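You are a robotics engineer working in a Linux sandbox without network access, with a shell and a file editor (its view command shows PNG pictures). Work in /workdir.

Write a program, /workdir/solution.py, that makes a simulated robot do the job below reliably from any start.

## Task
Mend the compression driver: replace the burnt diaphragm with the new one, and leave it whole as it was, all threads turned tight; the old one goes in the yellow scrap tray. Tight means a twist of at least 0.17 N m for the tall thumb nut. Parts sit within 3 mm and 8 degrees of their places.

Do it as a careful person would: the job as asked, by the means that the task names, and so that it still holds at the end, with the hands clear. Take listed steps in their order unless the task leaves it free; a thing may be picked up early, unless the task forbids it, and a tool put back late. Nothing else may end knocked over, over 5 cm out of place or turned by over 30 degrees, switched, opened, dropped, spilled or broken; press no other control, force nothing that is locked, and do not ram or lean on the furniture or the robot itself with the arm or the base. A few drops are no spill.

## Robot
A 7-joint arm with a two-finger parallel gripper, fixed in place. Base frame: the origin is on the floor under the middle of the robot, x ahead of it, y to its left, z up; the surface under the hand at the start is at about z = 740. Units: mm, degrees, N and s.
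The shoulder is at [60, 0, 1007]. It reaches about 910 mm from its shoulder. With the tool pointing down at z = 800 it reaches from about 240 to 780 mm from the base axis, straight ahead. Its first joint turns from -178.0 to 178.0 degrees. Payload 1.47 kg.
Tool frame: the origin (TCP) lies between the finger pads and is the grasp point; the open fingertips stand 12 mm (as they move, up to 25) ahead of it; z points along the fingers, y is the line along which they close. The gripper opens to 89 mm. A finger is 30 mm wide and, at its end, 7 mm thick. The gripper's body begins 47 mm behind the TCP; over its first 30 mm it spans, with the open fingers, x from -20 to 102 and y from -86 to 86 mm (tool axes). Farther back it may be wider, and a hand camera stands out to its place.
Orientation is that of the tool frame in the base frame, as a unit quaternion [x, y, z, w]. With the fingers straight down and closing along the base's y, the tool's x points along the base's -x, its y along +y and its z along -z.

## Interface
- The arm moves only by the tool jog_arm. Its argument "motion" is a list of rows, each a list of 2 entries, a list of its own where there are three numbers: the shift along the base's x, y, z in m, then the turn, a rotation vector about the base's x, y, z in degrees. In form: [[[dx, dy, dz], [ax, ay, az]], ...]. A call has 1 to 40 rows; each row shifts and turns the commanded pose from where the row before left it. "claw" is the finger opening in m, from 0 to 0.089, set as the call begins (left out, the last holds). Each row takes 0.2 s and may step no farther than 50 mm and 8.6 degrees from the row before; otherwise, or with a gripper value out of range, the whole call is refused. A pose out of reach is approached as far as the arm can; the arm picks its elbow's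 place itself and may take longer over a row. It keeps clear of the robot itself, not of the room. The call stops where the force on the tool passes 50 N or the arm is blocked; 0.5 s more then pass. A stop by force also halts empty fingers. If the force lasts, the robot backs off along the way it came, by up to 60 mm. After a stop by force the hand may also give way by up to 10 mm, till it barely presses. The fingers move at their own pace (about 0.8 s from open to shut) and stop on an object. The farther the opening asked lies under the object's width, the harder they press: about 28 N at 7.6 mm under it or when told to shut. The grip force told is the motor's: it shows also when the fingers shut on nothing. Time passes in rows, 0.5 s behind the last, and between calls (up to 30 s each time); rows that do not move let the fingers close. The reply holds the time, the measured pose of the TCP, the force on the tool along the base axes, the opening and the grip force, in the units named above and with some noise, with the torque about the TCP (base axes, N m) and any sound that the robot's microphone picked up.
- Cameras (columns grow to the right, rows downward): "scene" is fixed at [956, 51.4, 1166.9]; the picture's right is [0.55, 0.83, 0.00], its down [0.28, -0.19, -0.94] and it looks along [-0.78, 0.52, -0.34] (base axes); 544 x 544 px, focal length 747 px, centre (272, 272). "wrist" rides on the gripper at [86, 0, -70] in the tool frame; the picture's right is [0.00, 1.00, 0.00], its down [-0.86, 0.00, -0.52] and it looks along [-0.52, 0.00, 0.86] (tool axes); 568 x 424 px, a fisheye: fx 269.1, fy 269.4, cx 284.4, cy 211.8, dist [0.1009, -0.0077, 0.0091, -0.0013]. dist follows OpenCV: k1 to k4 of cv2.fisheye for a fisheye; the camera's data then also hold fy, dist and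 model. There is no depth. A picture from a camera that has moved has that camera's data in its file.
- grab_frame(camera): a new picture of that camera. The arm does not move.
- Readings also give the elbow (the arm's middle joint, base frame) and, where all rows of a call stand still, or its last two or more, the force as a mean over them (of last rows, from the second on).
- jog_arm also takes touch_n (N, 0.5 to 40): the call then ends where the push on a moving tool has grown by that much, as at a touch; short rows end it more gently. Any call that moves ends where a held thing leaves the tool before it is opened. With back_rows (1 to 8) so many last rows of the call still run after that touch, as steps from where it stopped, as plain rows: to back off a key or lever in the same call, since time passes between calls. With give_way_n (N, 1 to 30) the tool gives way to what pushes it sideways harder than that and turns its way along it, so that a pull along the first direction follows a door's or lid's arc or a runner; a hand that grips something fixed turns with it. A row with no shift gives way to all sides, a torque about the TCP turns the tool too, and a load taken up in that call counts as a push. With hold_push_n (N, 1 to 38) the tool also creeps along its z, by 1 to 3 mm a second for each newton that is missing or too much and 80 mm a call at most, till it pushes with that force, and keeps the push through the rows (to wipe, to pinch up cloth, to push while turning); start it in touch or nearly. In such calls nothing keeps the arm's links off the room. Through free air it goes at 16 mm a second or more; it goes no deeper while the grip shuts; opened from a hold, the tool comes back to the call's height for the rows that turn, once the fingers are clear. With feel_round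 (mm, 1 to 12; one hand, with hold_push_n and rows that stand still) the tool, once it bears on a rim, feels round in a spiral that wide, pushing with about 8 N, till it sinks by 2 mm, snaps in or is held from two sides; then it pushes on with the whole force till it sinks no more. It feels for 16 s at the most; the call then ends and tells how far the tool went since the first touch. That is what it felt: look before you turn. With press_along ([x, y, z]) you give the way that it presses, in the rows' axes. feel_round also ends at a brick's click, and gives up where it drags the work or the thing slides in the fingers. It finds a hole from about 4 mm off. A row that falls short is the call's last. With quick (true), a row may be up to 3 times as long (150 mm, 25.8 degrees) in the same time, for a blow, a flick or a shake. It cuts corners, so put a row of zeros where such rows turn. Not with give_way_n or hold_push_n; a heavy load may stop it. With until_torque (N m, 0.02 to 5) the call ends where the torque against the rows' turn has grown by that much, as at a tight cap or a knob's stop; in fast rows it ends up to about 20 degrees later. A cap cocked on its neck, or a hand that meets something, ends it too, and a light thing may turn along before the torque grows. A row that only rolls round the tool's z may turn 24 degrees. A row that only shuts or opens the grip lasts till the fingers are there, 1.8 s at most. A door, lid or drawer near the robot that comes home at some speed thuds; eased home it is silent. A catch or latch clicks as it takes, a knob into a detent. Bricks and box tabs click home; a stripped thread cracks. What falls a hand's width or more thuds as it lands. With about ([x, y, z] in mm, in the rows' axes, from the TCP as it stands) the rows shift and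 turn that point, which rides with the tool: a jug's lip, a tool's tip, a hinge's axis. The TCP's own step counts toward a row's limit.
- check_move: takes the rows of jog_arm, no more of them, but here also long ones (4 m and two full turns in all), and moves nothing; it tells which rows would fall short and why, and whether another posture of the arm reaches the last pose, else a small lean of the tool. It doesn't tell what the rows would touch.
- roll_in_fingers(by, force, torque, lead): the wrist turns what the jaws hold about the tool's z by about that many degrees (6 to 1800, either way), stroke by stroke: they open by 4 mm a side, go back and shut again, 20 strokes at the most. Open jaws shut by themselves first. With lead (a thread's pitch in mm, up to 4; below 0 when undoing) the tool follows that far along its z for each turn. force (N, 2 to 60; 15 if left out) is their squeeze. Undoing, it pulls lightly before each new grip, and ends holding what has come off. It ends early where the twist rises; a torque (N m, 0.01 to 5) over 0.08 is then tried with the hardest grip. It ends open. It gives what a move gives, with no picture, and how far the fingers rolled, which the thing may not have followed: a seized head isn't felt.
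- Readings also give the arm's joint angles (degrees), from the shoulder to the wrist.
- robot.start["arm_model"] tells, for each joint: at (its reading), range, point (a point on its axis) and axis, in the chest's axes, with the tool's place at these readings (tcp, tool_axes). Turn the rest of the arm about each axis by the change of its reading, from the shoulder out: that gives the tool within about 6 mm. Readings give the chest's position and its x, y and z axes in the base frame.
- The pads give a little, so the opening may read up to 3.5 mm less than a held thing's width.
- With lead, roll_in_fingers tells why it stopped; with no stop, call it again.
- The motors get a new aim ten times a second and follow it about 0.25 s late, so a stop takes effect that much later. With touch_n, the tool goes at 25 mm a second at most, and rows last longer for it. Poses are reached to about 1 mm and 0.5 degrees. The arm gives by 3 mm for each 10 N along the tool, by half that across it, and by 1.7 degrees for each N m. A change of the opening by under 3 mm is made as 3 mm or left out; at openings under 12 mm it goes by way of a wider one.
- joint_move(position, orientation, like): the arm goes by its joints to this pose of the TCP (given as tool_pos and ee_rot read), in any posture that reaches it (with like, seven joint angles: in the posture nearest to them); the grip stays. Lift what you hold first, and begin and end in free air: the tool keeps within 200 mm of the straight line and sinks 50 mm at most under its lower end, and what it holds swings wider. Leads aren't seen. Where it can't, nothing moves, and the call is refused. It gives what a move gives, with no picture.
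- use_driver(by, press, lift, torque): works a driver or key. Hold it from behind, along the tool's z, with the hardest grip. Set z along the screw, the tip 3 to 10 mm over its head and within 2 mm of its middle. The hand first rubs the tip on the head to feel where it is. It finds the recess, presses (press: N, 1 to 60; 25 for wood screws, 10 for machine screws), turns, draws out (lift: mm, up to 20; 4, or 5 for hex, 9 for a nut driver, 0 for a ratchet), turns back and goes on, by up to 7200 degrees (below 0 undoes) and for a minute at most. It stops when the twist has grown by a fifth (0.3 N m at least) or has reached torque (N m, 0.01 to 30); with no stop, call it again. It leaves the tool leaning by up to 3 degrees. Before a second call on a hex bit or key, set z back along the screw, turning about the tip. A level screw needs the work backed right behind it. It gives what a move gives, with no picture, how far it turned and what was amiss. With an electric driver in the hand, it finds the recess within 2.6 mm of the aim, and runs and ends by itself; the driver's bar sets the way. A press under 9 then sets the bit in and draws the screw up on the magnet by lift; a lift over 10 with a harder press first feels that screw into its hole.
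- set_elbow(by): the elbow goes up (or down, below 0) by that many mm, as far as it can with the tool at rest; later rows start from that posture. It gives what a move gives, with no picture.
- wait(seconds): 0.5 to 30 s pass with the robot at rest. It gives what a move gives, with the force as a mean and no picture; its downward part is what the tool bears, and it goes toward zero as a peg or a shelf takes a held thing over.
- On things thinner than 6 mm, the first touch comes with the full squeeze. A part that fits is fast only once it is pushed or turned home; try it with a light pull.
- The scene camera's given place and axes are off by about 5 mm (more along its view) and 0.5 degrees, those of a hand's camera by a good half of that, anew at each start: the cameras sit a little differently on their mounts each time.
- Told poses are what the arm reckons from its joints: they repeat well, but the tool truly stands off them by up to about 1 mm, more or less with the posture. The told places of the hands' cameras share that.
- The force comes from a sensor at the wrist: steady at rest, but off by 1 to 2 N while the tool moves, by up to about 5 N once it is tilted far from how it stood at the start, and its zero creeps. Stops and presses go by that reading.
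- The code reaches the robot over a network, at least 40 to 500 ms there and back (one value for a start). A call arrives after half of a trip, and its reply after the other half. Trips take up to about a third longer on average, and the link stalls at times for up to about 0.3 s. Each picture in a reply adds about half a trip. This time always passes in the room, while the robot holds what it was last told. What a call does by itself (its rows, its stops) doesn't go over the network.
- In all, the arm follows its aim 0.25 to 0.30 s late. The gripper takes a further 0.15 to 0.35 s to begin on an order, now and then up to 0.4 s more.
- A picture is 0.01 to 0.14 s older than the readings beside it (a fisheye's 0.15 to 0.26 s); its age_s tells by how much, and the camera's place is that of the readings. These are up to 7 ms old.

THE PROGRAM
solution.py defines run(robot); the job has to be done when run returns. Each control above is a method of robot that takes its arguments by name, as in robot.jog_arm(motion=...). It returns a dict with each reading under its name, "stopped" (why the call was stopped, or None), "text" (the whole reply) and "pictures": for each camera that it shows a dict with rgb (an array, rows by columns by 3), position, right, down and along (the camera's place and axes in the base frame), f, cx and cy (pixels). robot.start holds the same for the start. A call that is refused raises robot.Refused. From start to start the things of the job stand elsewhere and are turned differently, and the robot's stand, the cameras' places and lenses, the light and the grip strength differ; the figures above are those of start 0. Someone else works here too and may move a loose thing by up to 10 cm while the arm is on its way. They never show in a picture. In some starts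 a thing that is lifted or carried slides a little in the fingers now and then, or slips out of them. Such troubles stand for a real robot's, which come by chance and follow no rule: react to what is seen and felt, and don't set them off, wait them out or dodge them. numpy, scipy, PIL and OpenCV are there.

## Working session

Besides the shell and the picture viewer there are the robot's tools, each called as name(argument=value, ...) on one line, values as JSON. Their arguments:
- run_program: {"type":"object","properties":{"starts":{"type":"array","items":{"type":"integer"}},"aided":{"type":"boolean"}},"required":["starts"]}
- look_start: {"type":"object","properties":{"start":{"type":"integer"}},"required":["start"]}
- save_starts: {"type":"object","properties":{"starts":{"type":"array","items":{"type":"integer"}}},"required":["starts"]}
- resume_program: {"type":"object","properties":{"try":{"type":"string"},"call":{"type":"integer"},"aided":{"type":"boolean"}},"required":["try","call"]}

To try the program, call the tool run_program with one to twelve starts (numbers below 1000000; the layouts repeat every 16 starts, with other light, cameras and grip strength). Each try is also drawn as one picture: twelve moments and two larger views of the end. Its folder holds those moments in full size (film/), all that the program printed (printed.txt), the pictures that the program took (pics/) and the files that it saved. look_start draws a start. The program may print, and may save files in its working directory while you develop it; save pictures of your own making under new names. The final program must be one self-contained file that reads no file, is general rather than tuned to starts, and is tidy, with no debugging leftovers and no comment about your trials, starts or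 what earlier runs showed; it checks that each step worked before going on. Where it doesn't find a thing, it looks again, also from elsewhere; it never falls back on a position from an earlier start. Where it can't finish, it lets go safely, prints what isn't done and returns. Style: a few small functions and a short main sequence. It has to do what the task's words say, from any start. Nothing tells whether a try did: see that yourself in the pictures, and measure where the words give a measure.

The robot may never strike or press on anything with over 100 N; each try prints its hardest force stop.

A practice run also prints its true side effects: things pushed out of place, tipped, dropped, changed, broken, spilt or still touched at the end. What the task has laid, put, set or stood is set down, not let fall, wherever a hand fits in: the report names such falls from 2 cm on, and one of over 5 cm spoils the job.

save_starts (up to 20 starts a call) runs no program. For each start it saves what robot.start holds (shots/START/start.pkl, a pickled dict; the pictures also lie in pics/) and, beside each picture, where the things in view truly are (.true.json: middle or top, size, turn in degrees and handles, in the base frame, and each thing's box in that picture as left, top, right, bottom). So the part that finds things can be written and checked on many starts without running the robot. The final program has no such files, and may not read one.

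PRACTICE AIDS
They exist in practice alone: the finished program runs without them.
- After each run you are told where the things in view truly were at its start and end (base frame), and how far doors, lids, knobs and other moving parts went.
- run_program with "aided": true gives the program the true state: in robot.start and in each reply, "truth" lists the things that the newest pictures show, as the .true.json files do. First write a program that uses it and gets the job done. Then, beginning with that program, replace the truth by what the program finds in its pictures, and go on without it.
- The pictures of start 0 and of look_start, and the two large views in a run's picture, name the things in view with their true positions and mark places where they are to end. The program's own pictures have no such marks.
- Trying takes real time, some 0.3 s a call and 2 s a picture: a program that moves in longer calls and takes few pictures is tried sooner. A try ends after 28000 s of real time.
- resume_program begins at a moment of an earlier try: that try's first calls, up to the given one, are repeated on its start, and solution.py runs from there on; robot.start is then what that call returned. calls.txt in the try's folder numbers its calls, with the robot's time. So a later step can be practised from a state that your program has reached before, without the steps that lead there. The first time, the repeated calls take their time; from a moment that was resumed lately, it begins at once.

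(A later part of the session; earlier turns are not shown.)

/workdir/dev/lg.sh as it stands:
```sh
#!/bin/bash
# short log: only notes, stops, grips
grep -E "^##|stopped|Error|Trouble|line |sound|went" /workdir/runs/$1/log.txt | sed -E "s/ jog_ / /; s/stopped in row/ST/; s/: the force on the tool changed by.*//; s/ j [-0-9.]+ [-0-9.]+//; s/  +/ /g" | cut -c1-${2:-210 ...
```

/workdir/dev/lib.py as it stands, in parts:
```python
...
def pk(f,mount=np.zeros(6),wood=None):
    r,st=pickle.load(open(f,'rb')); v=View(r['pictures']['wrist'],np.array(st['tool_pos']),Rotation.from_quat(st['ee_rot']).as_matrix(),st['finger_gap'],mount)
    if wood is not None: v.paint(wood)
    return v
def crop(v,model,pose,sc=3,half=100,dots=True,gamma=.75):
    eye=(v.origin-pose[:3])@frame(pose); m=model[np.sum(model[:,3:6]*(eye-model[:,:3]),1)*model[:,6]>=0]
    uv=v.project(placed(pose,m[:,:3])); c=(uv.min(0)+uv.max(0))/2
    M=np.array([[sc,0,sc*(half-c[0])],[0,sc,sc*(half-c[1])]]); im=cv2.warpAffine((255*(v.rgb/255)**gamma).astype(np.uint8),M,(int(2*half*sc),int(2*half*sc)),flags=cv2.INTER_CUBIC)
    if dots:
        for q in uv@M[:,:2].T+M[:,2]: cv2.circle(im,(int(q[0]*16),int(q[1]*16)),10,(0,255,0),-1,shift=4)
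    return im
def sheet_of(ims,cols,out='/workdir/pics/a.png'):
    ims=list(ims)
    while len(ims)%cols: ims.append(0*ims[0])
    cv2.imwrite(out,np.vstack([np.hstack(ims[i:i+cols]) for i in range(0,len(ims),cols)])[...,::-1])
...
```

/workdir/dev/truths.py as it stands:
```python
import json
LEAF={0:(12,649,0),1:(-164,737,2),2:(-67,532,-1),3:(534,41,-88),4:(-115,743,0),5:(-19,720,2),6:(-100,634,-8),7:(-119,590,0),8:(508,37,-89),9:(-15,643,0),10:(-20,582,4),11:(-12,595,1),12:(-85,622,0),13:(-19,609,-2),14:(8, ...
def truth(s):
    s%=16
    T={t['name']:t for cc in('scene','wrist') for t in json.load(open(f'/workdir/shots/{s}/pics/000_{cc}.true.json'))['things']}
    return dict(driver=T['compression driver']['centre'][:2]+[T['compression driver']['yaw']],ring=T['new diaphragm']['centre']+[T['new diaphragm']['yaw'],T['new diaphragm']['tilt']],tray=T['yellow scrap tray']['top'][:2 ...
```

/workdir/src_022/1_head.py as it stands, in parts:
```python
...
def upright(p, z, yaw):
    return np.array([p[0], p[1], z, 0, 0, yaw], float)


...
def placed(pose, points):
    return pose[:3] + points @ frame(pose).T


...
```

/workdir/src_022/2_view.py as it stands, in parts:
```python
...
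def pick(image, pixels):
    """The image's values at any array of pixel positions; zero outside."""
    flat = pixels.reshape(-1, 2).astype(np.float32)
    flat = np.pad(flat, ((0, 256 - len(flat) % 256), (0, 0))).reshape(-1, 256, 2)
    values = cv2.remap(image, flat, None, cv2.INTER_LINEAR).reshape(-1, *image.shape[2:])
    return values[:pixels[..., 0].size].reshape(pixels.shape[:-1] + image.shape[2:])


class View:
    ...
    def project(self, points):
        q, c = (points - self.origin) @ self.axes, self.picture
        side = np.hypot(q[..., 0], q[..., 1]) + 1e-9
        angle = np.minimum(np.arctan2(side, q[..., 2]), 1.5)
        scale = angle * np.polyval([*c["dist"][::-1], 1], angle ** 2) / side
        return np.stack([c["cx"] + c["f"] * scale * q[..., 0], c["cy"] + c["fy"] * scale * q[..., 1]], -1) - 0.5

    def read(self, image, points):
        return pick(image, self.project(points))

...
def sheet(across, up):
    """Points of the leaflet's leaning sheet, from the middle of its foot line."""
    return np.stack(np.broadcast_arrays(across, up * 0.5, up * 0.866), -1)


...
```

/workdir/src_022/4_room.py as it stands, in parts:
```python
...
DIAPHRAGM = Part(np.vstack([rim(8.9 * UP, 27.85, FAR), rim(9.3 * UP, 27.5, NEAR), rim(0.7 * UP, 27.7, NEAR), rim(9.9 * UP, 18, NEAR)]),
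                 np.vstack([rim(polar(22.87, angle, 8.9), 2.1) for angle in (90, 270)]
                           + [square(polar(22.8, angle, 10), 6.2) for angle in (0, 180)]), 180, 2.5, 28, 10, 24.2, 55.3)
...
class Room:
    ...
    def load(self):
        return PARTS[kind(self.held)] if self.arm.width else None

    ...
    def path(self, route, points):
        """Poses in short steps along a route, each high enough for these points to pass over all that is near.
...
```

View /workdir/runs/022_start114/film.png

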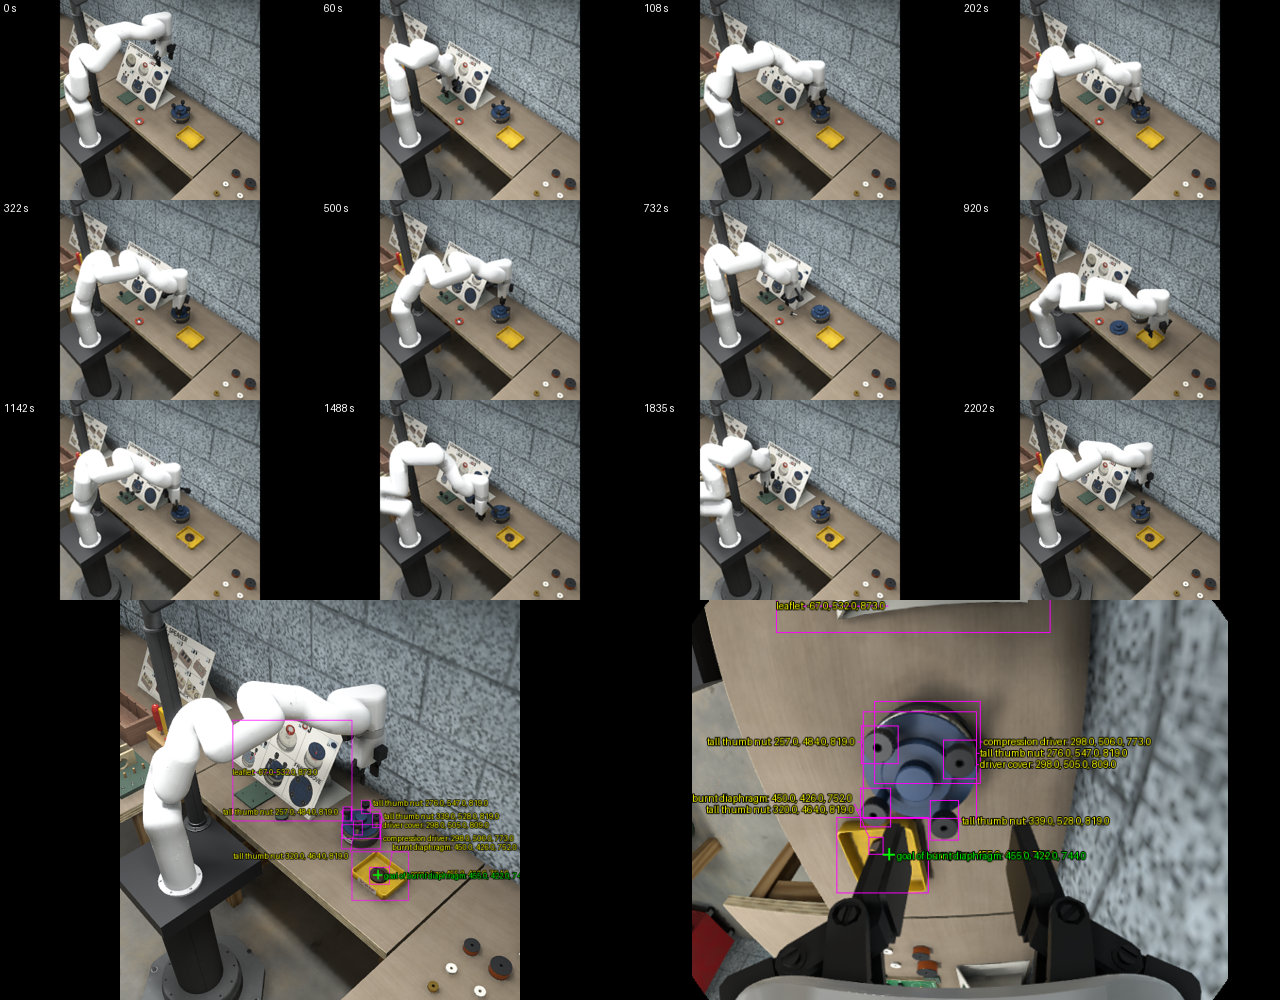

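```bash
cd /workdir && cat dev/show.py; grep -nE "=====|picture|## (locate|seat|grab|hold)" runs/022_start118/log.txt | sed -n '/scrap the burnt/,/put the cover/p' | cut -c1-110 | head -50; python3 -c "
import json;d=json.load(open('shots/0/pics/000_scene.true.json')) if __import__('os').path.exists('shots/0/pics/000_scene.true.json') else None;print(d)" | cut -c1-1500
```

```text
exec(open('/workdir/dev/lib.py').read())
# show.py cols scale run:n run:n ...
ims=[]
for a in sys.argv[3:]:
    r,n=a.split(':'); d=glob.glob('/workdir/runs/'+r.replace('_','_start'))[0]
    f=sorted(glob.glob(d+'/v*.pkl'))[int(n)] if n[0]=='-' else d+'/v%03d.pkl'%int(n)
    im=pickle.load(open(f,'rb'))[0]['pictures']['wrist']['rgb']; im=(255*(im/255)**.8).astype(np.uint8)
    im=cv2.resize(im,None,fx=float(sys.argv[2]),fy=float(sys.argv[2]),interpolation=cv2.INTER_CUBIC); cv2.putText(im,a,(4,14),0,.5,(255,255,0),1); ims.append(im)
sheet_of(ims,int(sys.argv[1]))
331:## ===== scrap the burnt diaphragm 740.0
334:288 picture 
338:292 picture 
342:295 picture 
345:298 picture 
348:301 picture 
349:## locate burnt diaphragm last [213.67 503.15 789.8 ] fit [ 213.32  502.87  790.18    0.     -0.   -345.13
350:## grab burnt diaphragm [213.32 502.87 814.38   0.    -0.    98.04] 1.34
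360:311 picture 
361:## hold burnt diaphragm [  -0.08   -0.12  -24.92   -0.24    0.1  -443.41] -> [   0.34   -0.79  -24.87   -0
372:320 picture 
375:323 picture 
378:326 picture 
379:## locate burnt diaphragm last [403.45 525.46 744.99] fit [ 402.98  525.02  744.24    0.     -0.   -360.13
380:## ===== put in the new diaphragm 819.4
383:329 picture 
386:332 picture 
389:335 picture 
390:## locate driver last [213.67 503.15 739.8 ] fit [ 213.28  502.67  739.91   -0.     -0.   -255.14] 0.75
393:338 picture 
396:341 picture 
397:## seat [ 213.28  502.67  789.8     0.      0.   -165.14]
400:344 picture 
403:347 picture 
406:350 picture 
407:## locate new diaphragm last [ 70.99 414.34 740.  ] fit [ 71.3  415.44 740.09  -0.    -0.    32.51] 0.86
408:## grab new diaphragm [ 71.3  415.44 764.29  -0.    -0.   113.44] 1.34
417:359 picture 
418:## hold new diaphragm [  0.05  -0.25 -24.11  -0.13  -0.22 -81.07] -> [  0.38  -0.44 -23.54  -0.23   0.38 -
428:367 picture 
431:370 picture 
435:374 picture 
436:## locate new diaphragm last [213.5  502.94 790.99] fit [213.29 502.32 790.08   0.    -0.    14.8 ] 0.83
437:## ===== put the cover back 909.4
{'time_s': 0.0, 'things': [{'name': 'compression driver', 'centre': [332.0, 519.0, 773.0], 'size': [120.0, 120.0, 66.0], 'yaw': -48.0, 'tilt': 0, 'foot_top_z': [740.0, 806.0], 'box': [259, 341, 363, 405]}, {'name': 'new diaphragm', 'centre': [144.0, 495.0, 748.0], 'size': [55.0, 55.0, 16.0], 'yaw': 69.0, 'tilt': 0, 'foot_top_z': [740.0, 756.0], 'box': [193, 317, 235, 340]}, {'name': 'driver cover', 'centre': [332.0, 519.0, 809.0], 'size': [113.0, 113.0, 38.0], 'yaw': -48.0, 'tilt': 0, 'foot_top_z': [790.0, 827.0], 'box': [262, 308, 361, 366]}, {'name': 'tall thumb nut', 'centre': [285.0, 521.0, 819.0], 'size': [25.0, 25.0, 42.0], 'yaw': -48.0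, 'tilt': 0, 'foot_top_z': [798.0, 840.0], 'box': [279, 286, 301, 319]}, {'name': 'tall thumb nut', 'centre': [329.0, 472.0, 819.0], 'size': [25.0, 25.0, 42.0], 'yaw': -48.0, 'tilt': 0, 'foot_top_z': [798.0, 840.0], 'box': [265, 307, 288, 349]}, {'name': 'tall thumb nut', 'centre': [378.0, 516.0, 819.0], 'size': [25.0, 25.0, 42.0], 'yaw': -48.0, 'tilt': 0, 'foot_top_z': [798.0, 840.0], 'box': [324, 313, 348, 355]}, {'name': 'tall thumb nut', 'centre': [334.0, 566.0, 819.0], 'size': [25.0, 25.0, 42.0], 'yaw': -48.0, 'tilt': 0, 'foot_top_z': [798.0, 840.0], 'box': [334, 291, 357, 330]}, {'name': 'yellow scrap tray', 'top': [505.0, 472.0, 744.0], 'size': [120.0, 100.0], 'yaw': 0.0}, {'name': 'scrap tray', 'centre': [505.0, 472.0, 754.0], 'size': [130.0, 110.0, 28.0], 'yaw': 0.0, 'tilt': 0, 'foot_top_z': [740.0, 768.0], 'box': [297, 400, 468,
```

```bash
cd /workdir && cat > dev/t16.py <<'E'
exec(open('/workdir/dev/lib.py').read())
room=pickle.load(open('runs/022_start118/room09.pkl','rb'))
ims=[]
for n,p in [(295,[213.3,502.9,790.2]),(298,[213.3,502.9,790.2]),(335,[213.3,502.9,790.2]),(341,[213.3,502.9,790.2]),(344,[71.3,415.4,740]),(350,[71.3,415.4,740]),(367,[213.3,502.9,790.2]),(374,[213.3,502.9,790.2])]:
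    v=pk('runs/022_start118/v%03d.pkl'%n,room['mount']); ims.append(crop(v,DIAPHRAGM.outline,upright(p,p[2],0),2.2,80,dots=False,gamma=.65))
sheet_of(ims,4)
E
python3 dev/t16.py; python3 - <<'E'
import cv2
im=cv2.imread('/workdir/start0/pics/000_scene.png'); print(im.shape)
E
ls runs/022_start118/film | head -30
```

```text
(544, 544, 3)
00_0s.png
01_59s.png
02_100s.png
03_170s.png
04_268s.png
05_380s.png
06_593s.png
07_778s.png
08_962s.png
09_1187s.png
10_1391s.png
11_1664s.png
```

View /workdir/pics/a.png

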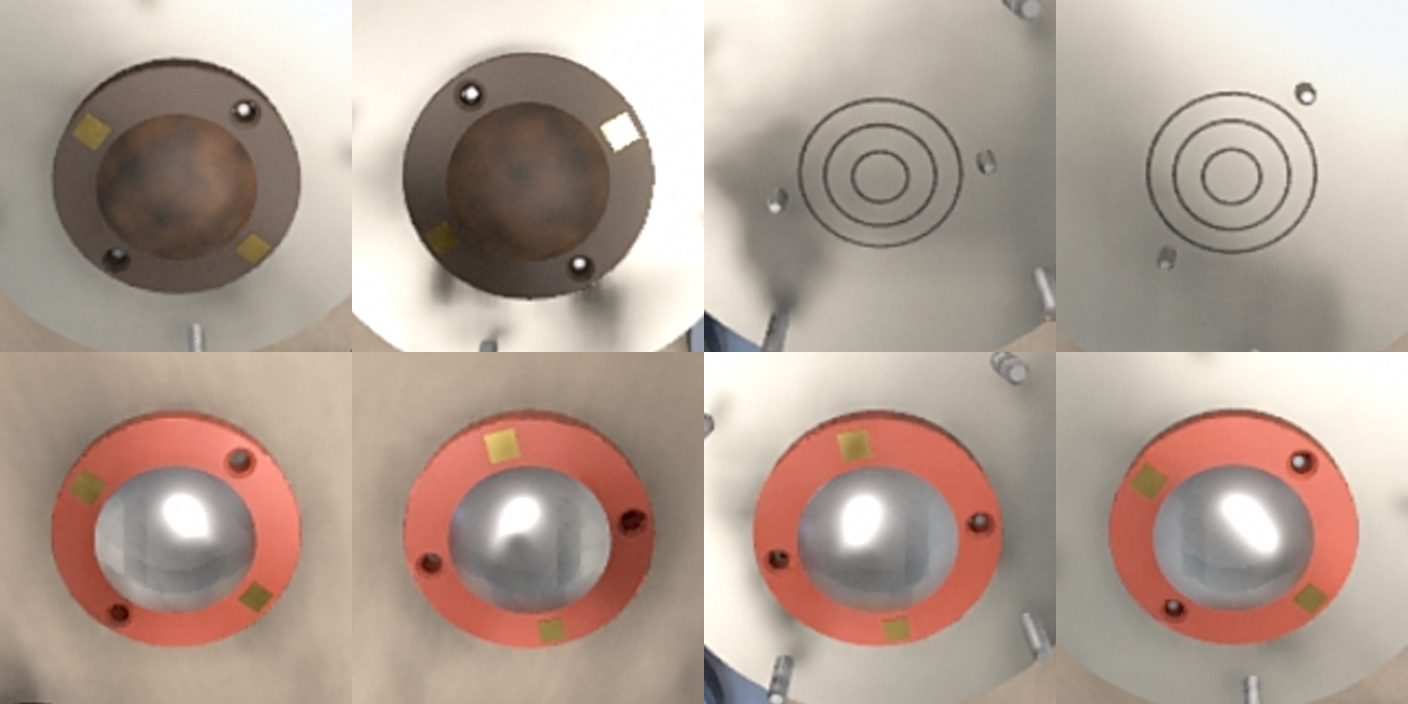

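```bash
cd /workdir && cat > dev/t17.py <<'E'
exec(open('/workdir/dev/lib.py').read())
best=[]
for s in (112,113,114,115,116,117,118,119):
    room=pickle.load(open('runs/022_start%d/room03.pkl'%s,'rb')); L=room['leaflet']
    G=placed(L,sheet(*np.meshgrid(np.linspace(-210,210,1050),np.linspace(305,0,762))))
    for f in sorted(glob.glob('runs/022_start%d/v*.pkl'%s))[:14]:
        v=pk(f,room['mount']); uv=v.project(G[::40,::40]); ok=pick(v.free,uv).mean()
        area=cv2.contourArea(cv2.convexHull(uv.reshape(-1,2).astype(np.float32)))
        best.append((ok**4*area,f,v,G))
best.sort(key=lambda b:-b[0]); _,f,v,G=best[0]; print(f)
im=cv2.remap(v.rgb,v.project(G).astype(np.float32),None,cv2.INTER_CUBIC); sheet_of([np.clip(im,0,255).astype(np.uint8)],1)
E
python3 dev/t17.py
```

```text
runs/022_start119/v011.pkl
```

View /workdir/pics/a.png

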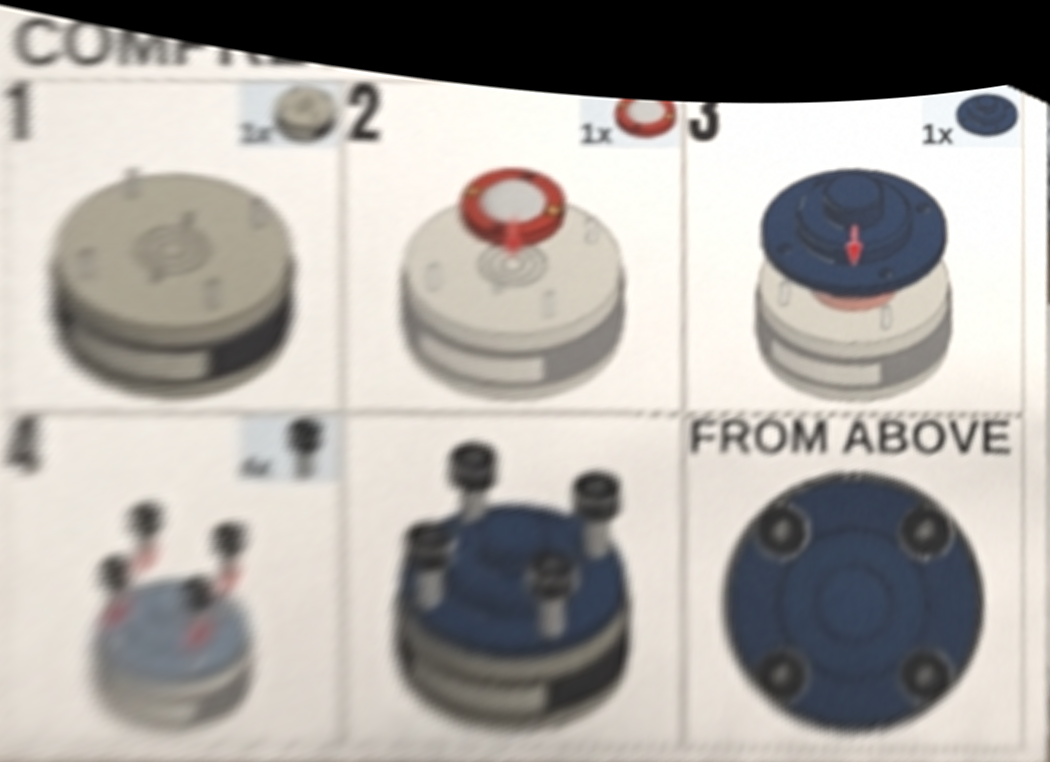

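```bash
cd /workdir && for s in 112 114 117; do echo "=== $s"; grep -nE "left the tool" runs/022_start$s/log.txt | cut -c1-200; done; dev/lg.sh 022_start114 170 | sed -n '/===== screw on nut 4/,/===== screw on nut 1/p' | head -90
```

```text
=== 112
579:490 1284.3 jog_ [326.5, 69.1, 52.7] 106  -> [75.0, 419.1, 817.7] 122.6 F [-0.3, -3.4, -0.7] M [0.51, -0.03, 0.0] g 12.3 0.1 j -9.3 -36.4 stopped in row 7: the held thing left the tool; the command
630:532 1381.2 jog_ [249.8, 114.5, 61.2] 112  -> [159.0, 394.4, 813.3] 127.9 F [-0.2, -3.7, -0.9] M [0.55, 0.0, 0.01] g 12.3 0.1 j 8.2 -51.6 stopped in row 8: the held thing left the tool; the command
=== 114
290:255 701.9 jog_ [-386.7, -118.4, -47.3] 49  -> [147.6, 390.6, 811.9] -129.7 F [-0.1, -0.5, 0.3] M [0.08, 0.0, 0.0] g 12.8 0.1 j 49.2 -148.8 stopped in row 19: the held thing left the tool; the comm
=== 117
573:484 1212.1 jog_ [342.3, -52.5, 52.4] 105  -> [44.6, 482.7, 813.0] 152.2 F [0.2, -0.3, -0.2] M [0.02, 0.04, -0.02] g 12.5 0.0 j -8.4 -63.1 stopped in row 12: the held thing left the tool; the comma
## ===== screw on nut 4 1327.8
## locate nut 4 last [-102.4 409.88 748.26] fit [-102.37 409.89 747.67 0. 0. 259.86] 0.55
## locate nut 4 last [-102.4 409.88 748.26] fit [-102.39 409.87 747.62 0. 0. 259.86] 0.55
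## grab nut 4 [-102.39 409.87 802.62 0. 0. 261.61] 1.21
## start inf [-101.9 319.3 823.7] [ 0.07 -0.06 0.15]
## start inf [-101.9 291. 811.7] [-0.2 0.17 0.32]
## start inf [-102.1 290.2 809.7] [0.1 0.09 0.34]
## start inf [-101.9 282.6 812. ] [0.07 0.08 0.05]
## start inf [-102. 281.8 812.7] [-0.1 0.4 0.3]
## start inf [-101.5 281. 812.2] [-0.4 0.3 0.2]
## free [250.26 392.18 740.3 ] 63.69
## hold nut 4 [ 0.13 -0.12 -54.18 -0.16 -0.01 -1.54] -> [ 0.42 -0.16 -54.08 -0.01 -0.29 -1.54] 0.61
## square [ 0.25 -0.19 -54.08 0. -0. -1.54] 0.62
618 1493.8 [0.0, 0.0, -10.0] 0 {'touch_n': 3.0} -> [250.7, 392.2, 793.9] 16.3 F [-0.1, 0.3, 1.0] M [-0.04, 0.0, -0.01] g 24.4 27.8 ST 5
## approach nut 4 [ 0.73 -0.09 -0.48]
## locate nut 4 last [250.99 392.09 739.82] fit [251.05 392.39 740.14 0. -0. 14.78] 0.71
## grab nut 4 [251.05 392.39 795.14 0. -0. 69.04] 1.36
## hold nut 4 [ -0.37 0.49 -54.16 0.12 -0.22 -54.12] -> [ -0.93 0.3 -54.54 0.39 -0.32 -54.12] 0.88
## square [ -1.21 0.07 -54.65 0. -0. -54.12] 0.9
642 1542.3 [0.0, 0.0, -14.0] 0 {'touch_n': 3.0} -> [275.8, 546.9, 857.1] -147.6 F [-0.2, 0.4, 0.8] M [-0.05, -0.04, -0.01] g 24.8 27.8 ST 6
## approach nut 4 [ 0.68 0.21 -0.85]
## start -0.85 [275.4 547.2 856.7] [-1. -1.3 4.84]
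662 1624.8 [0.0, 0.0, 0.0] -288 {'until_torque': 0.12, 'claw': 0.0128} -> [276.1, 546.8, 853.8] 107.8 F [-0.7, -0.2, 0.6] M [0.0, -0.12, -0.1] g 24.0 28.2 ST 9: the torqu
## on nut 4 2120.63 1 axis [275.98 547.21 853.59] goal [276.19 547.28 798.3 0. 0. 0. ]
## locate nut 4 last [276.19 547.28 798.3 ] fit [276.4 547.1 798.04 0. 0. -0. ] 0.68
## ===== screw on nut 2 1643.6
## locate nut 2 last [-47.34 355.13 747.9 ] fit [-47.24 355.29 748.32 0. 0. 109.95] 0.73
## grab nut 2 [-47.24 355.29 803.32 0. 0. 106.8 ] 1.33
## hold nut 2 [ -0.37 -0.19 -55.08 0.09 0.07 3.12] -> [ -0.23 -0.03 -55.34 -0.35 -0.5 3.12] 0.91
## square [ -0.6 0.19 -55.4 -0. -0. 3.12] 0.91
692 1697.3 [0.0, 0.0, -14.0] 0 {'touch_n': 3.0} -> [319.7, 464.6, 858.1] -155.2 F [-0.7, 0.0, 0.6] M [-0.03, -0.1, -0.01] g 24.4 27.9 ST 6
## approach nut 2 [-0.01 -0.41 -0.6 ]
## start -0.6 [319.7 464.8 857.9] [-2.52 -5.84 7.31]
712 1780.0 [0.0, 0.0, 0.0] -288 {'until_torque': 0.12, 'claw': 0.0128} -> [320.1, 465.1, 854.8] 102.7 F [-0.5, 0.3, 0.4] M [-0.09, -0.04, -0.15] g 24.0 27.5 ST 9: the tor
## on nut 2 2118.1 1 axis [319.59 465.58 853.59] goal [320.33 465.09 798.3 0. 0. 0. ]
## locate nut 2 last [320.33 465.09 798.3 ] fit [320.51 465.18 798.35 -0. -0. 0. ] 0.7
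## ===== screw on nut 1 1804.5
```

```bash
cd /workdir && awk '$1>=545 && $1<=612' runs/022_start114/log.txt | grep -v picture | sed -E 's/ F \[[^]]*\] M \[[^]]*\]//; s/out of reach, approached as far as the arm can/OOR/' | cut -c1-250 | head -60; python3 - <<'E'
import pickle
d=pickle.load(open('/workdir/runs/022_start114/room12.pkl','rb')); print(d['leaflet'],d['depth'],d['inward']); print(d['places'])
E
```

```text
546 1343.3 set_ [0.0, 0.0, 0.0] 0 {'by': 300} -> [-123.5, 395.9, 828.2] 31.4 g 70.4 0.0 j 50.5 92.4  ['OOR: row 1']
547 1344.3 jog_ [0.0, 0.0, 20.0] 0  -> [-123.0, 396.1, 848.5] 31.4 g 70.4 0.0 j 52.2 88.8  
548 1345.6 jog_ [0.0, 0.0, -20.0] 0  -> [-123.2, 395.7, 828.3] 31.4 g 70.4 0.1 j 50.6 92.4  
549 1351.0 jog_ [60.9, -8.3, 10.0] 120  -> [-62.5, 387.2, 838.1] 151.6 g 70.4 0.0 j 50.9 -44.0  
550 1352.2 set_ [0.0, 0.0, 0.0] 0 {'by': 300} -> [-62.5, 387.2, 838.1] 151.5 g 70.4 0.1 j 50.9 -43.9  ['OOR: row 1']
551 1353.2 jog_ [0.0, 0.0, 20.0] 0  -> [-62.7, 387.3, 858.6] 151.5 g 70.4 0.0 j 50.6 -47.3  
552 1355.1 join [0.0, 0.0, 0.0] 0 {'position': [-62.812813668713254, 388.4844922323452, 859.0607650355703], 'orientation': [0.24518426367637744, 0.9694764962831603, -0.0, -0.0], 'like': [107.54347052073616, 0, 0, 139.4, 0, 43.2, np.float64(-44.071082
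553 1356.1 jog_ [0.0, 0.0, -20.0] 0  -> [-62.2, 388.3, 839.4] 151.5 g 70.4 0.0 j 2.4 -44.0  
554 1357.3 jog_ [0.0, 0.0, 0.0] 0  -> [-62.3, 388.4, 839.9] 151.5 g 70.4 0.1 j 2.4 -44.0  
556 1372.5 jog_ [-39.6, 21.4, -12.4] 110 {'claw': 0.0358} -> [-102.8, 409.2, 825.9] -98.5 g 35.2 0.1 j 12.6 -147.6  
557 1373.7 jog_ [0.0, 0.0, 0.0] 0  -> [-102.8, 409.2, 826.1] -98.6 g 35.2 0.1 j 12.6 -147.6  
558 1375.1 jog_ [0.3, 0.5, 0.0] 0  -> [-102.8, 409.2, 826.0] -98.6 g 35.2 0.0 j 12.6 -147.6  
559 1376.5 jog_ [0.3, 0.5, 0.0] 0  -> [-102.0, 410.2, 826.0] -98.6 g 35.6 0.2 j 12.6 -147.7  
560 1379.2 jog_ [-0.0, 0.0, -24.0] 0 {'touch_n': 4} -> [-102.2, 410.1, 801.5] -98.6 g 35.6 0.1 j 8.3 -147.7  
561 1381.6 jog_ [0.0, 0.0, 0.0] 0 {'claw': 0.0128} -> [-102.4, 410.0, 801.8] -98.6 g 24.8 27.6 j 8.3 -147.6  
562 1383.8 jog_ [0.0, 0.0, 20.0] 0  -> [-102.4, 410.7, 823.0] -98.6 g 24.8 28.1 j 9.0 -148.1  
563 1388.2 jog_ [378.1, 6.6, 21.9] -49  -> [-102.4, 318.9, 856.1] -98.6 g 24.8 27.0 j 7.3 -145.8  ["OOR: row 9 (row 9: the arm would meet the robot's body; short by 24.0 mm and 0.0 degrees)"]
564 1390.8 jog_ [378.7, 161.8, 37.5] -49  -> [-102.1, 319.3, 826.9] -98.6 g 24.8 28.0 j 7.8 -145.4  ["OOR: row 2 (row 2: the arm would meet the robot's body; short by 13.0 mm and 0.0 degrees)"]
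565 1394.2 jog_ [0.1, -0.1, -3.0] -60  -> [-101.9, 319.3, 823.7] -158.4 g 24.8 27.6 j 8.1 -85.7  
566 1395.7 jog_ [0.0, 0.0, 2.5] 0  -> [-101.9, 319.5, 826.4] -158.4 g 24.8 27.6 j 8.1 -85.8  
567 1397.2 jog_ [0.0, 0.0, 10.0] 0  -> [-101.9, 318.9, 836.4] -158.4 g 24.8 27.9 j 8.1 -86.0  
568 1400.8 jog_ [378.3, 161.5, 57.2] 11  -> [-101.6, 298.9, 820.5] -158.3 g 24.8 27.8 j -47.9 -71.0  ["OOR: row 3 (row 3: the arm would meet the robot's body; short by 9.0 mm and 0.0 degrees)"]
569 1401.9 set_ [0.0, 0.0, 0.0] 0 {'by': 300} -> [-101.7, 299.2, 820.7] -158.4 g 24.8 28.0 j -47.9 -71.0  ['OOR: row 1']
570 1402.9 jog_ [0.0, 0.0, 20.0] 0  -> [-102.3, 298.9, 840.8] -158.4 g 24.8 27.9 j -45.3 -69.1  
571 1404.4 jog_ [0.0, 0.0, -20.0] 0  -> [-102.2, 298.7, 820.2] -158.4 g 24.8 28.3 j -49.4 -70.2  
572 1406.8 jog_ [377.9, 168.5, 73.1] 11  -> [-102.3, 290.9, 812.8] -158.4 g 24.8 28.1 j -58.4 -64.8  ["OOR: row 2 (row 2: the arm would meet the robot's body; short by 5.0 mm and 0.0 degrees)"]
573 1410.3 jog_ [0.0, -0.1, -3.0] -60  -> [-101.9, 291.0, 811.7] 141.7 g 24.8 28.4 j -59.7 -4.6  
574 1411.7 jog_ [0.0, 0.0, 2.5] 0  -> [-102.5, 291.3, 814.1] 141.7 g 24.8 27.9 j -59.3 -4.5  
575 1413.3 jog_ [0.0, 0.0, 10.0] 0  -> [-101.8, 291.0, 824.4] 141.7 g 24.8 28.3 j -54.4 -4.9  
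576 1415.8 jog_ [378.6, 176.6, 71.3] 71  -> [-102.5, 290.7, 814.7] 141.7 g 24.8 27.9 j -57.8 -5.0  ["OOR: row 2 (row 2: the arm would meet the robot's body; short by 13.0 mm and 0.0 degrees)"]
577 1416.9 set_ [0.0, 0.0, 0.0] 0 {'by': 300} -> [-102.6, 290.6, 814.7] 141.7 g 24.8 28.2 j -57.7 -5.0  ['OOR: row 1']
578 1417.9 jog_ [0.0, 0.0, 20.0] 0  -> [-102.3, 290.6, 834.5] 141.8 g 24.8 27.2 j -51.4 -4.8  
579 1419.2 jog_ [0.0, 0.0, -20.0] 0  -> [-102.3, 290.8, 814.5] 141.7 g 24.8 28.6 j -57.9 -5.0  
580 1422.0 jog_ [378.8, 176.7, 78.9] 71  -> [-102.3, 290.8, 812.5] 141.7 g 24.8 28.2 j -58.2 -5.2  ["OOR: row 2 (row 2: the arm would meet the robot's body; short by 13.0 mm and 0.0 degrees)"]
581 1425.4 jog_ [-0.1, -0.1, -3.0] -60  -> [-102.1, 290.2, 809.7] 81.6 g 24.8 27.6 j -59.6 55.7  
582 1426.8 jog_ [0.0, 0.0, 2.5] 0  -> [-101.6, 290.9, 811.6] 81.6 g 24.8 27.4 j -59.3 55.7  
583 1428.2 jog_ [0.0, 0.0, 2.5] 0  -> [-101.5, 290.8, 814.8] 81.6 g 24.8 27.7 j -58.6 56.1  
584 1429.9 jog_ [0.0, 0.0, 10.0] 0  -> [-101.7, 290.9, 824.6] 81.6 g 24.8 27.4 j -56.5 56.9  
585 1432.8 jog_ [378.7, 176.7, 69.1] 131  -> [-102.0, 283.4, 812.0] 81.6 g 24.8 28.3 j -59.2 58.3  ["OOR: row 2 (row 2: the arm would meet the robot's body; short by 6.0 mm and 0.0 degrees)"]
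586 1433.9 set_ [0.0, 0.0, 0.0] 0 {'by': 300} -> [-102.0, 283.7, 812.2] 81.6 g 24.8 27.5 j -59.2 58.3  ['OOR: row 1']
587 1435.0 jog_ [0.0, 0.0, 20.0] 0  -> [-102.3, 283.4, 832.7] 81.6 g 24.8 28.2 j -55.0 59.7  
588 1436.2 jog_ [0.0, 0.0, -20.0] 0  -> [-102.0, 283.4, 812.6] 81.6 g 24.8 27.5 j -58.0 57.8  
589 1439.1 jog_ [378.3, 184.0, 81.6] 131  -> [-102.0, 282.4, 813.0] 81.6 g 24.8 27.7 j -57.7 58.0  ["OOR: row 2 (row 2: the arm would meet the robot's body; short by 12.0 mm and 0.0 degrees)"]
590 1442.5 jog_ [-0.1, 0.1, -3.0] -60  -> [-101.9, 282.6, 812.0] 21.6 g 24.8 27.5 j -58.9 118.8  
591 1444.0 jog_ [0.0, 0.0, 2.5] 0  -> [-102.2, 282.4, 815.1] 21.6 g 24.8 27.4 j -58.2 119.0  
592 1445.6 jog_ [0.0, 0.0, 10.0] 0  -> [-102.3, 282.4, 824.4] 21.6 g 24.8 27.6 j -56.2 119.6  
593 1448.2 jog_ [378.4, 184.9, 71.1] 191  -> [-102.4, 281.5, 814.6] 21.6 g 24.8 27.3 j -59.0 119.9  ["OOR: row 2 (row 2: the arm would meet the robot's body; short by 12.0 mm and 0.0 degrees)"]
594 1449.3 set_ [0.0, 0.0, 0.0] 0 {'by': 300} -> [-102.4, 281.5, 814.8] 21.6 g 24.8 27.6 j -58.9 119.9  ['OOR: row 1']
595 1450.3 jog_ [0.0, 0.0, 20.0] 0  -> [-101.9, 281.7, 834.6] 21.6 g 24.8 28.4 j -54.9 120.9  
596 1451.6 jog_ [0.0, 0.0, -20.0] 0  -> [-102.0, 281.6, 814.6] 21.6 g 24.8 28.0 j -57.8 119.1  
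597 1454.0 jog_ [367.6, 178.1, 64.6] 185  -> [-101.9, 281.8, 812.6] 21.6 g 24.8 27.6 j -58.1 118.9  ["OOR: row 2 (row 2: the arm would meet the robot's body; short by 13.0 mm and 0.0 degrees)"]
598 1455.0 jog_ [-0.0, 0.1, -3.0] -60  -> [-102.0, 281.8, 812.7] 21.6 g 24.8 27.8 j -58.1 118.9  ["OOR: row 1 (row 1: the arm would meet the robot's body; short by 3.0 mm and 0.0 degrees)"]
599 1456.4 jog_ [0.0, 0.0, 2.5] 0  -> [-102.1, 281.8, 814.7] 21.6 g 24.8 27.6 j -57.7 119.1  
600 1457.8 jog_ [0.0, 0.0, 2.5] 0  -> [-101.9, 281.7, 817.6] 21.6 g 24.8 27.7 j -58.3 120.0  
601 1459.5 jog_ [0.0, 0.0, 10.0] 0  -> [-102.2, 281.5, 827.5] 21.6 g 24.8 28.0 j -56.1 120.6  
602 1461.7 jog_ [367.2, 177.8, 51.5] 185  -> [-101.6, 281.8, 812.5] 21.6 g 24.8 27.5 j -58.4 119.1  ["OOR: row 2 (row 2: the arm would meet the robot's body; short by 13.0 mm and 0.0 degrees)"]
603 1462.8 set_ [0.0, 0.0, 0.0] 0 {'by': 300} -> [-101.6, 281.7, 812.5] 21.6 g 24.8 27.8 j -58.4 119.1  ['OOR: row 1']
604 1464.0 jog_ [0.0, 0.0, 20.0] 0  -> [-101.5, 282.0, 832.5] 21.6 g 24.4 28.0 j -54.4 120.1  
605 1465.3 jog_ [0.0, 0.0, -20.0] 0  -> [-102.1, 281.8, 812.6] 21.6 g 24.4 27.9 j -59.5 119.8  
606 1467.7 jog_ [377.9, 185.6, 81.1] 191  -> [-101.4, 280.8, 812.3] 21.6 g 24.4 28.0 j -59.3 119.9  ["OOR: row 2 (row 2: the arm would meet the robot's body; short by 12.0 mm and 0.0 degrees)"]
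[-7.09345215e+01  4.33480591e+02  7.40000000e+02  0.00000000e+00
  0.00000000e+00  2.49695362e-01] (np.float64(37.40479578351478), np.float64(702.4865065781692)) [-2.88674152e-04  9.99999958e-01  0.00000000e+00]
{'plate': array([ -74.54461431,  382.11154403,  740.42401198,    0.        ,
          0.        , -179.98346019]), 'tray': array([450.9593625 , 426.25358007, 740.3       ,   0.        ,
         0.        ,   0.        ]), 'driver': array([ 298.25888981,  506.18351598,  740.3       ,    0.        ,
          0.        , -196.75936298]), 'stand': array([ 62.4593625 , 381.15358007, 740.        ,   0.        ,
         0.        ,   0.        ]), 'nut 1': array([-1.01783563e+02,  3.54923751e+02,  7.48067136e+02, -8.25783642e-06,
        3.99156118e-05,  1.15163244e+02]), 'nut 2': array([-4.73420277e+01,  3.55134246e+02,  7.47900492e+02, -3.52187509e-05,
        2.86093217e-05,  1.09952442e+02]), 'nut 4': array([-1.02402485e+02,  4.09877556e+02,  7.48260765e+02,  4.79882815e-05,
        8.09640002e-05,  2.59860264e+02]), 'burnt diaphragm': array([ 4.49955917e+02,  4.25714342e+02,  7.44705225e+02,  1.25423403e-04,
        2.65336854e-05, -1.15172338e+02]), 'new diaphragm': array([ 2.98037155e+02,  5.06053265e+02,  7.90566739e+02,  7.03558269e-05,
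       -1.51468600e-04, -1.68775684e+01]), 'cover': array([ 2.98439861e+02,  5.05620495e+02,  7.90048797e+02,  8.30419146e-05,
       -2.45778893e-04, -1.96410489e+02]), 'nut 3': array([ 3.39558403e+02,  5.27988607e+02,  7.97750097e+02, -6.88969400e-06,
        1.20390201e-05, -1.21938646e-03])}
```

```bash
cd /workdir && ls runs/022_start114/film; python3 - <<'E'
import cv2,glob,numpy as np
f=sorted(glob.glob('/workdir/runs/022_start114/film/*'))
ims=[cv2.imread(f[k]) for k in (9,10)]+[cv2.imread(sorted(glob.glob('/workdir/runs/022_start115/film/*'))[0])]
cv2.imwrite('/workdir/pics/a.png',np.hstack([i[:544,:544] for i in ims]))
E
for s in 112 113 114 115 116 117 118 119; do echo -n "$s: OOR jogs "; grep "jog_" runs/022_start$s/log.txt | grep -c "out of reach"; grep -c "join " runs/022_start$s/log.txt;  grep -c "set_ " runs/022_start$s/log.txt; done | paste - - -
```

```text
00_0s.png
01_60s.png
02_108s.png
03_202s.png
04_322s.png
05_500s.png
06_732s.png
07_920s.png
08_1142s.png
09_1488s.png
10_1835s.png
11_2202s.png
112: OOR jogs 0	5	15
113: OOR jogs 0	3	10
114: OOR jogs 17	23	46
115: OOR jogs 0	15	24
116: OOR jogs 13	0	10
117: OOR jogs 4	3	12
118: OOR jogs 0	8	14
119: OOR jogs 0	10	31
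```

View /workdir/pics/a.png

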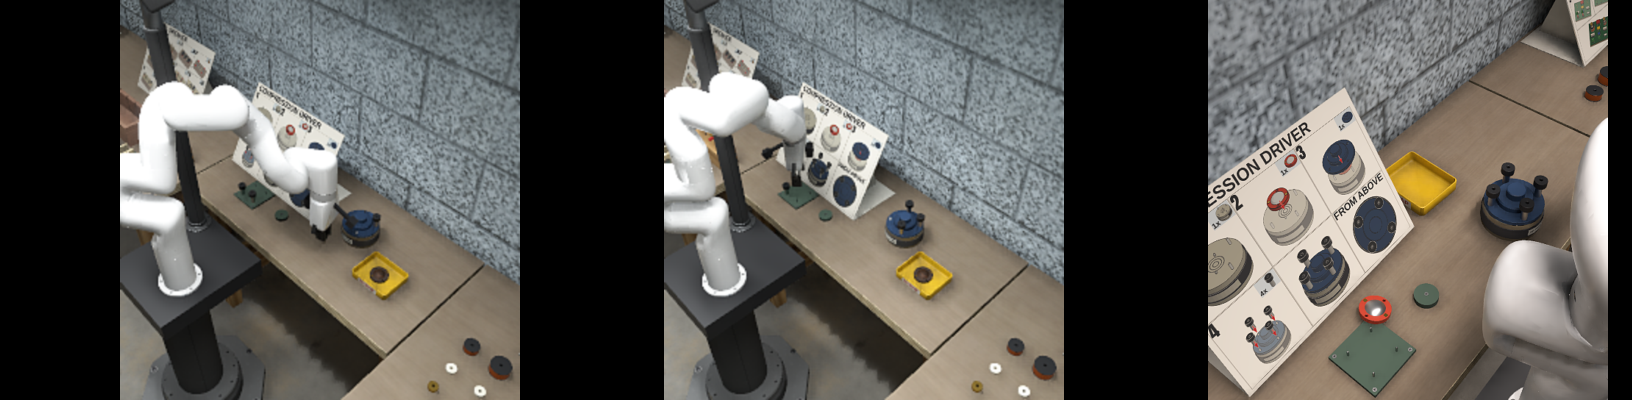

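```bash
cd /workdir && for s in 116 117; do echo == $s; grep -E "=====|jog_.*out of reach" runs/022_start$s/log.txt | grep -B1 "out of reach" | grep -v "^--" | sed -E 's/ F \[[^]]*\] M \[[^]]*\]//; s/out of reach, approached as far as the arm can/OOR/' | cut -c1-230; done; python3 - <<'E'
import pickle
for s in (116,117):
    d=pickle.load(open('/workdir/runs/022_start%d/room12.pkl'%s,'rb')); print(d['leaflet'].round(),d['depth'],d['places']['plate'].round(),d['places']['driver'].round())
E
```

```text
== 116
## ===== take off nut 4 351.1
146 365.9 jog_ [66.5, 13.4, 10.0] 210  -> [199.3, 697.9, 887.5] -157.6 g 69.5 0.0 j 25.3 -119.2  ['OOR: row 35 (row 35: the arm is stretched; short by 16.0 mm and 0.0 degrees)']
147 366.6 jog_ [0.7, 18.3, 1.3] 0  -> [200.0, 697.8, 887.6] -157.9 g 70.0 0.1 j 23.7 -118.7  ['OOR: row 1 (row 1: the arm is stretched; short by 18.0 mm and 0.0 degrees)']
## ===== take off nut 3 549.4
217 553.9 jog_ [368.8, 106.0, 40.8] -34  -> [243.2, 690.3, 881.9] -172.5 g 69.5 0.0 j 11.4 -110.6  ['OOR: row 17 (row 17: the arm is stretched; short by 8.0 mm and 1.0 degrees)']
218 554.6 jog_ [5.4, 4.1, -3.1] -1  -> [243.6, 689.7, 879.9] -172.5 g 69.5 0.1 j 11.4 -110.6  ['OOR: row 1 (row 1: the arm is stretched; short by 6.0 mm and 1.0 degrees)']
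221 558.0 jog_ [-57.4, 26.5, 8.9] -221  -> [232.0, 692.7, 881.7] 146.0 g 69.5 0.0 j 5.8 -68.9  ['OOR: row 8 (row 8: the arm is stretched; short by 3.0 mm and 7.0 degrees)']
222 559.8 jog_ [-45.8, 23.5, 7.1] -179  -> [223.3, 694.9, 882.2] 114.9 g 69.5 0.0 j 0.1 -38.1  ['OOR: row 5 (row 5: the arm is stretched; short by 3.0 mm and 3.0 degrees)']
## ===== screw on nut 3 955.0
456 1079.1 jog_ [24.0, 4.5, -0.6] 71 {'claw': 0.07} -> [240.2, 690.8, 881.3] 164.4 g 70.4 0.1 j 7.2 -87.9  ['OOR: row 12 (row 12: the arm is stretched; short by 3.0 mm and 3.0 degrees)']
457 1080.9 jog_ [8.2, 3.4, -2.5] 22 {'claw': 0.07} -> [244.1, 690.3, 879.1] 175.5 g 70.4 0.1 j 7.6 -99.2  ['OOR: row 6 (row 6: the arm is stretched; short by 4.0 mm and 6.0 degrees)']
460 1084.3 jog_ [-58.1, 25.7, 9.7] -209  -> [230.9, 693.5, 881.5] 130.5 g 70.4 0.2 j 1.6 -53.9  ['OOR: row 8 (row 8: the arm is stretched; short by 3.0 mm and 3.0 degrees)']
461 1086.7 jog_ [-44.9, 22.5, 7.3] -164  -> [219.3, 696.9, 882.2] 89.5 g 70.4 0.1 j -1.1 -12.6  ['OOR: row 7 (row 7: the arm is stretched; short by 3.0 mm and 7.0 degrees)']
## ===== screw on nut 4 1087.7
534 1280.0 jog_ [66.5, 13.4, 10.0] 210  -> [199.6, 698.6, 887.3] -158.0 g 70.4 0.0 j 13.2 -120.8  ['OOR: row 35 (row 35: the arm is stretched; short by 16.0 mm and 0.0 degrees)']
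535 1280.7 jog_ [0.3, 17.8, 1.5] 0  -> [199.0, 698.7, 887.4] -157.9 g 70.4 0.0 j 10.4 -121.1  ['OOR: row 1 (row 1: the arm is stretched; short by 18.0 mm and 0.0 degrees)']
## ===== tighten nut 4 1640.0
712 1664.1 jog_ [0.0, 0.0, 81.0] 0  -> [158.1, 698.0, 919.7] 18.1 g 46.4 0.0 j -6.8 62.8  ['OOR: row 3 (row 3: the arm is stretched; short by 8.0 mm and 0.0 degrees)']
== 117
## ===== scrap the burnt diaphragm 670.9
259 678.0 jog_ [596.8, 142.9, 56.4] -53  -> [396.3, 633.8, 868.8] 178.1 g 69.7 0.0 j 7.1 -114.9  ['OOR: row 26 (row 26: the arm is stretched; short by 14.0 mm and 1.0 degrees)']
260 679.0 jog_ [13.0, 6.0, 1.2] -2  -> [396.1, 633.7, 868.8] 178.2 g 69.7 0.1 j 7.1 -114.9  ['OOR: row 1 (row 1: the arm is stretched; short by 14.0 mm and 1.0 degrees)']
263 683.9 jog_ [-107.5, 58.4, 1.2] -222  -> [355.2, 654.6, 868.6] 94.8 g 69.7 0.2 j -2.0 -29.4  ['OOR: row 13 (row 13: the arm is stretched; short by 4.0 mm and 7.0 degrees)']
264 685.8 jog_ [-66.6, 37.5, 1.4] -138  -> [335.4, 662.9, 868.0] 56.8 g 69.7 0.0 j -2.3 10.1  ['OOR: row 6 (row 6: the arm is stretched; short by 3.0 mm and 3.0 degrees)']
[-115.  648.  740.    0.    0.    0.] (np.float64(180.8322372983996), np.float64(839.9093832244081)) [-125.  532.  740.    0.    0. -180.] [ 187.  663.  740.    0.    0. -187.]
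[-14. 625. 740.   0.   0.   2.] (np.float64(118.36115802539115), np.float64(841.5260625235026)) [-75. 532. 740.   0.   0.  90.] [213. 491. 740.   0.   0. 171.]
```

```bash
cd /workdir && for s in 112 114 117; do echo "=== $s"; dev/lg.sh 022_start$s 150 | awk '/ST [0-9]+: the held/{p=1} /=====/{p=0} p' | grep -v "square\|hold\|^[0-9].*touch_n\|until_torque" | cut -c1-150; done
```

```text
=== 112
490 1284.3 [326.5, 69.1, 52.7] 106 -> [75.0, 419.1, 817.7] 122.6 F [-0.3, -3.4, -0.7] M [0.51, -0.03, 0.0] g 12.3 0.1 ST 7: the held thing left the to
## locate nut 2 last [ 74.69 418.86 740.3 ] fit [ 77.32 425.53 739.19 4.89 -2.65 124. ] 0.23
## locate nut 2 last [ 74.69 418.86 740.3 ] fit [ 41.65 429.47 747.28 -2.25 75.33 0. ] 0.57
## free [ 77.65 357.47 740.3 ] 58.73
## stand_up [ 41.65 429.47 747.28 -2.25 75.33 0. ] [ 0.96 0.9 0.92 0.86 -191.62 0.86]
## grab nut 2 [ 84.53 430.75 775.51 -1.2 39.98 1.71] 0.96
## approach nut 2 [ 0.1 -0.05 0.59]
## locate nut 2 last [ 77.74 357.68 740.9 ] fit [ 78.62 357.15 740.06 -0. -0. 4.87] 0.8
## grab nut 2 [ 78.62 357.15 795.06 -0. -0. 92.02] 1.34
532 1381.2 [249.8, 114.5, 61.2] 112 -> [159.0, 394.4, 813.3] 127.9 F [-0.2, -3.7, -0.9] M [0.55, 0.0, 0.01] g 12.3 0.1 ST 8: the held thing left the t
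## locate nut 2 last [159.07 393.65 740.3 ] fit [162.54 394.31 745.41 -0.01 -6.52 40.49] 0.12
## locate nut 2 last [159.07 393.65 740.3 ] fit [145.38 363.16 745.46 -52.48 54.6 0. ] 0.57
## free [157.38 357.16 740.3 ] 62.54
## stand_up [145.38 363.16 745.46 -52.48 54.6 0. ] [ -1.1 -0.49 0.92 -0.53 -182.19 -0.53]
## grab nut 2 [174.37 391.02 774.43 -22.18 23.07 43.87] 0.92
## approach nut 2 [-0.97 -0.36 -1.59]
## locate nut 2 last [156.46 356.67 738.68] fit [156.31 354.93 739.93 -0. -0. 4.68] 0.78
## grab nut 2 [156.31 354.93 794.93 -0. -0. 79.82] 1.34
## approach nut 2 [ 0.09 0.22 -0.08]
## start -0.08 [329.7 471.8 857.5] [-2.18 -5.11 4.54]
## on nut 2 2117.23 1 axis [328.75 470.01 853.6 ] goal [328.86 471.48 798.3 0. 0. 0. ]
## locate nut 2 last [328.86 471.48 798.3 ] fit [329.07 471.43 798.11 -0. -0. 0. ] 0.82
=== 114
255 701.9 [-386.7, -118.4, -47.3] 49 -> [147.6, 390.6, 811.9] -129.7 F [-0.1, -0.5, 0.3] M [0.08, 0.0, 0.0] g 12.8 0.1 ST 19: the held thing left the 
## locate nut 3 last [147.7 390.65 740.3 ] fit [145.13 390.26 736. -4.46 3.07 230.31] 0.09
## locate nut 3 last [147.7 390.65 740.3 ] fit [185.88 414.27 747.18 44.12 -63.58 0. ] 0.55
## free [197.88 408.27 740.3 ] 64.74
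## stand_up [185.88 414.27 747.18 44.12 -63.58 0. ] [ 0.36 0.85 0.32 0.82 -211.25 0.78]
## grab nut 3 [150.39 389.64 774.18 22.81 -32.86 34.76] 0.85
## approach nut 3 [ 1.33 0.4 -0.34]
## locate nut 3 last [199.36 408.74 739.9 ] fit [198.42 408.25 740.06 0. -0. -30.27] 0.7
## grab nut 3 [198.42 408.25 795.06 0. -0. 71.27] 1.16
## approach nut 3 [-0.58 0.53 -0.54]
## locate nut 3 last [-47.78 410.18 747.96] fit [-47.1 410.14 748.31 0. 0. 150.21] 0.65
=== 117
484 1212.1 [342.3, -52.5, 52.4] 105 -> [44.6, 482.7, 813.0] 152.2 F [0.2, -0.3, -0.2] M [0.02, 0.04, -0.02] g 12.5 0.0 ST 12: the held thing left the 
## locate nut 2 last [ 44.25 482.59 740.1 ] fit [ 43.93 484.53 740.48 -0. -0. 155.03] 0.02
## locate nut 2 last [ 44.25 482.59 740.1 ] fit [ -1.74 488.94 740.05 0. 0. 155.03] 0.75
## grab nut 2 [ -1.74 488.94 795.05 0. 0. 97.2 ] 1.34
## approach nut 2 [ 0.72 -0.04 -0.74]
## start -0.74 [240.5 453.7 857.6] [-1.34 -2.57 5.75]
## on nut 2 2121.67 1 axis [240.47 453.42 853.39] goal [240.08 453.63 798.1 0. 0. 0. ]
## locate nut 2 last [240.08 453.63 798.1 ] fit [240.37 453.56 798.32 -0. -0. -0. ] 0.75
```

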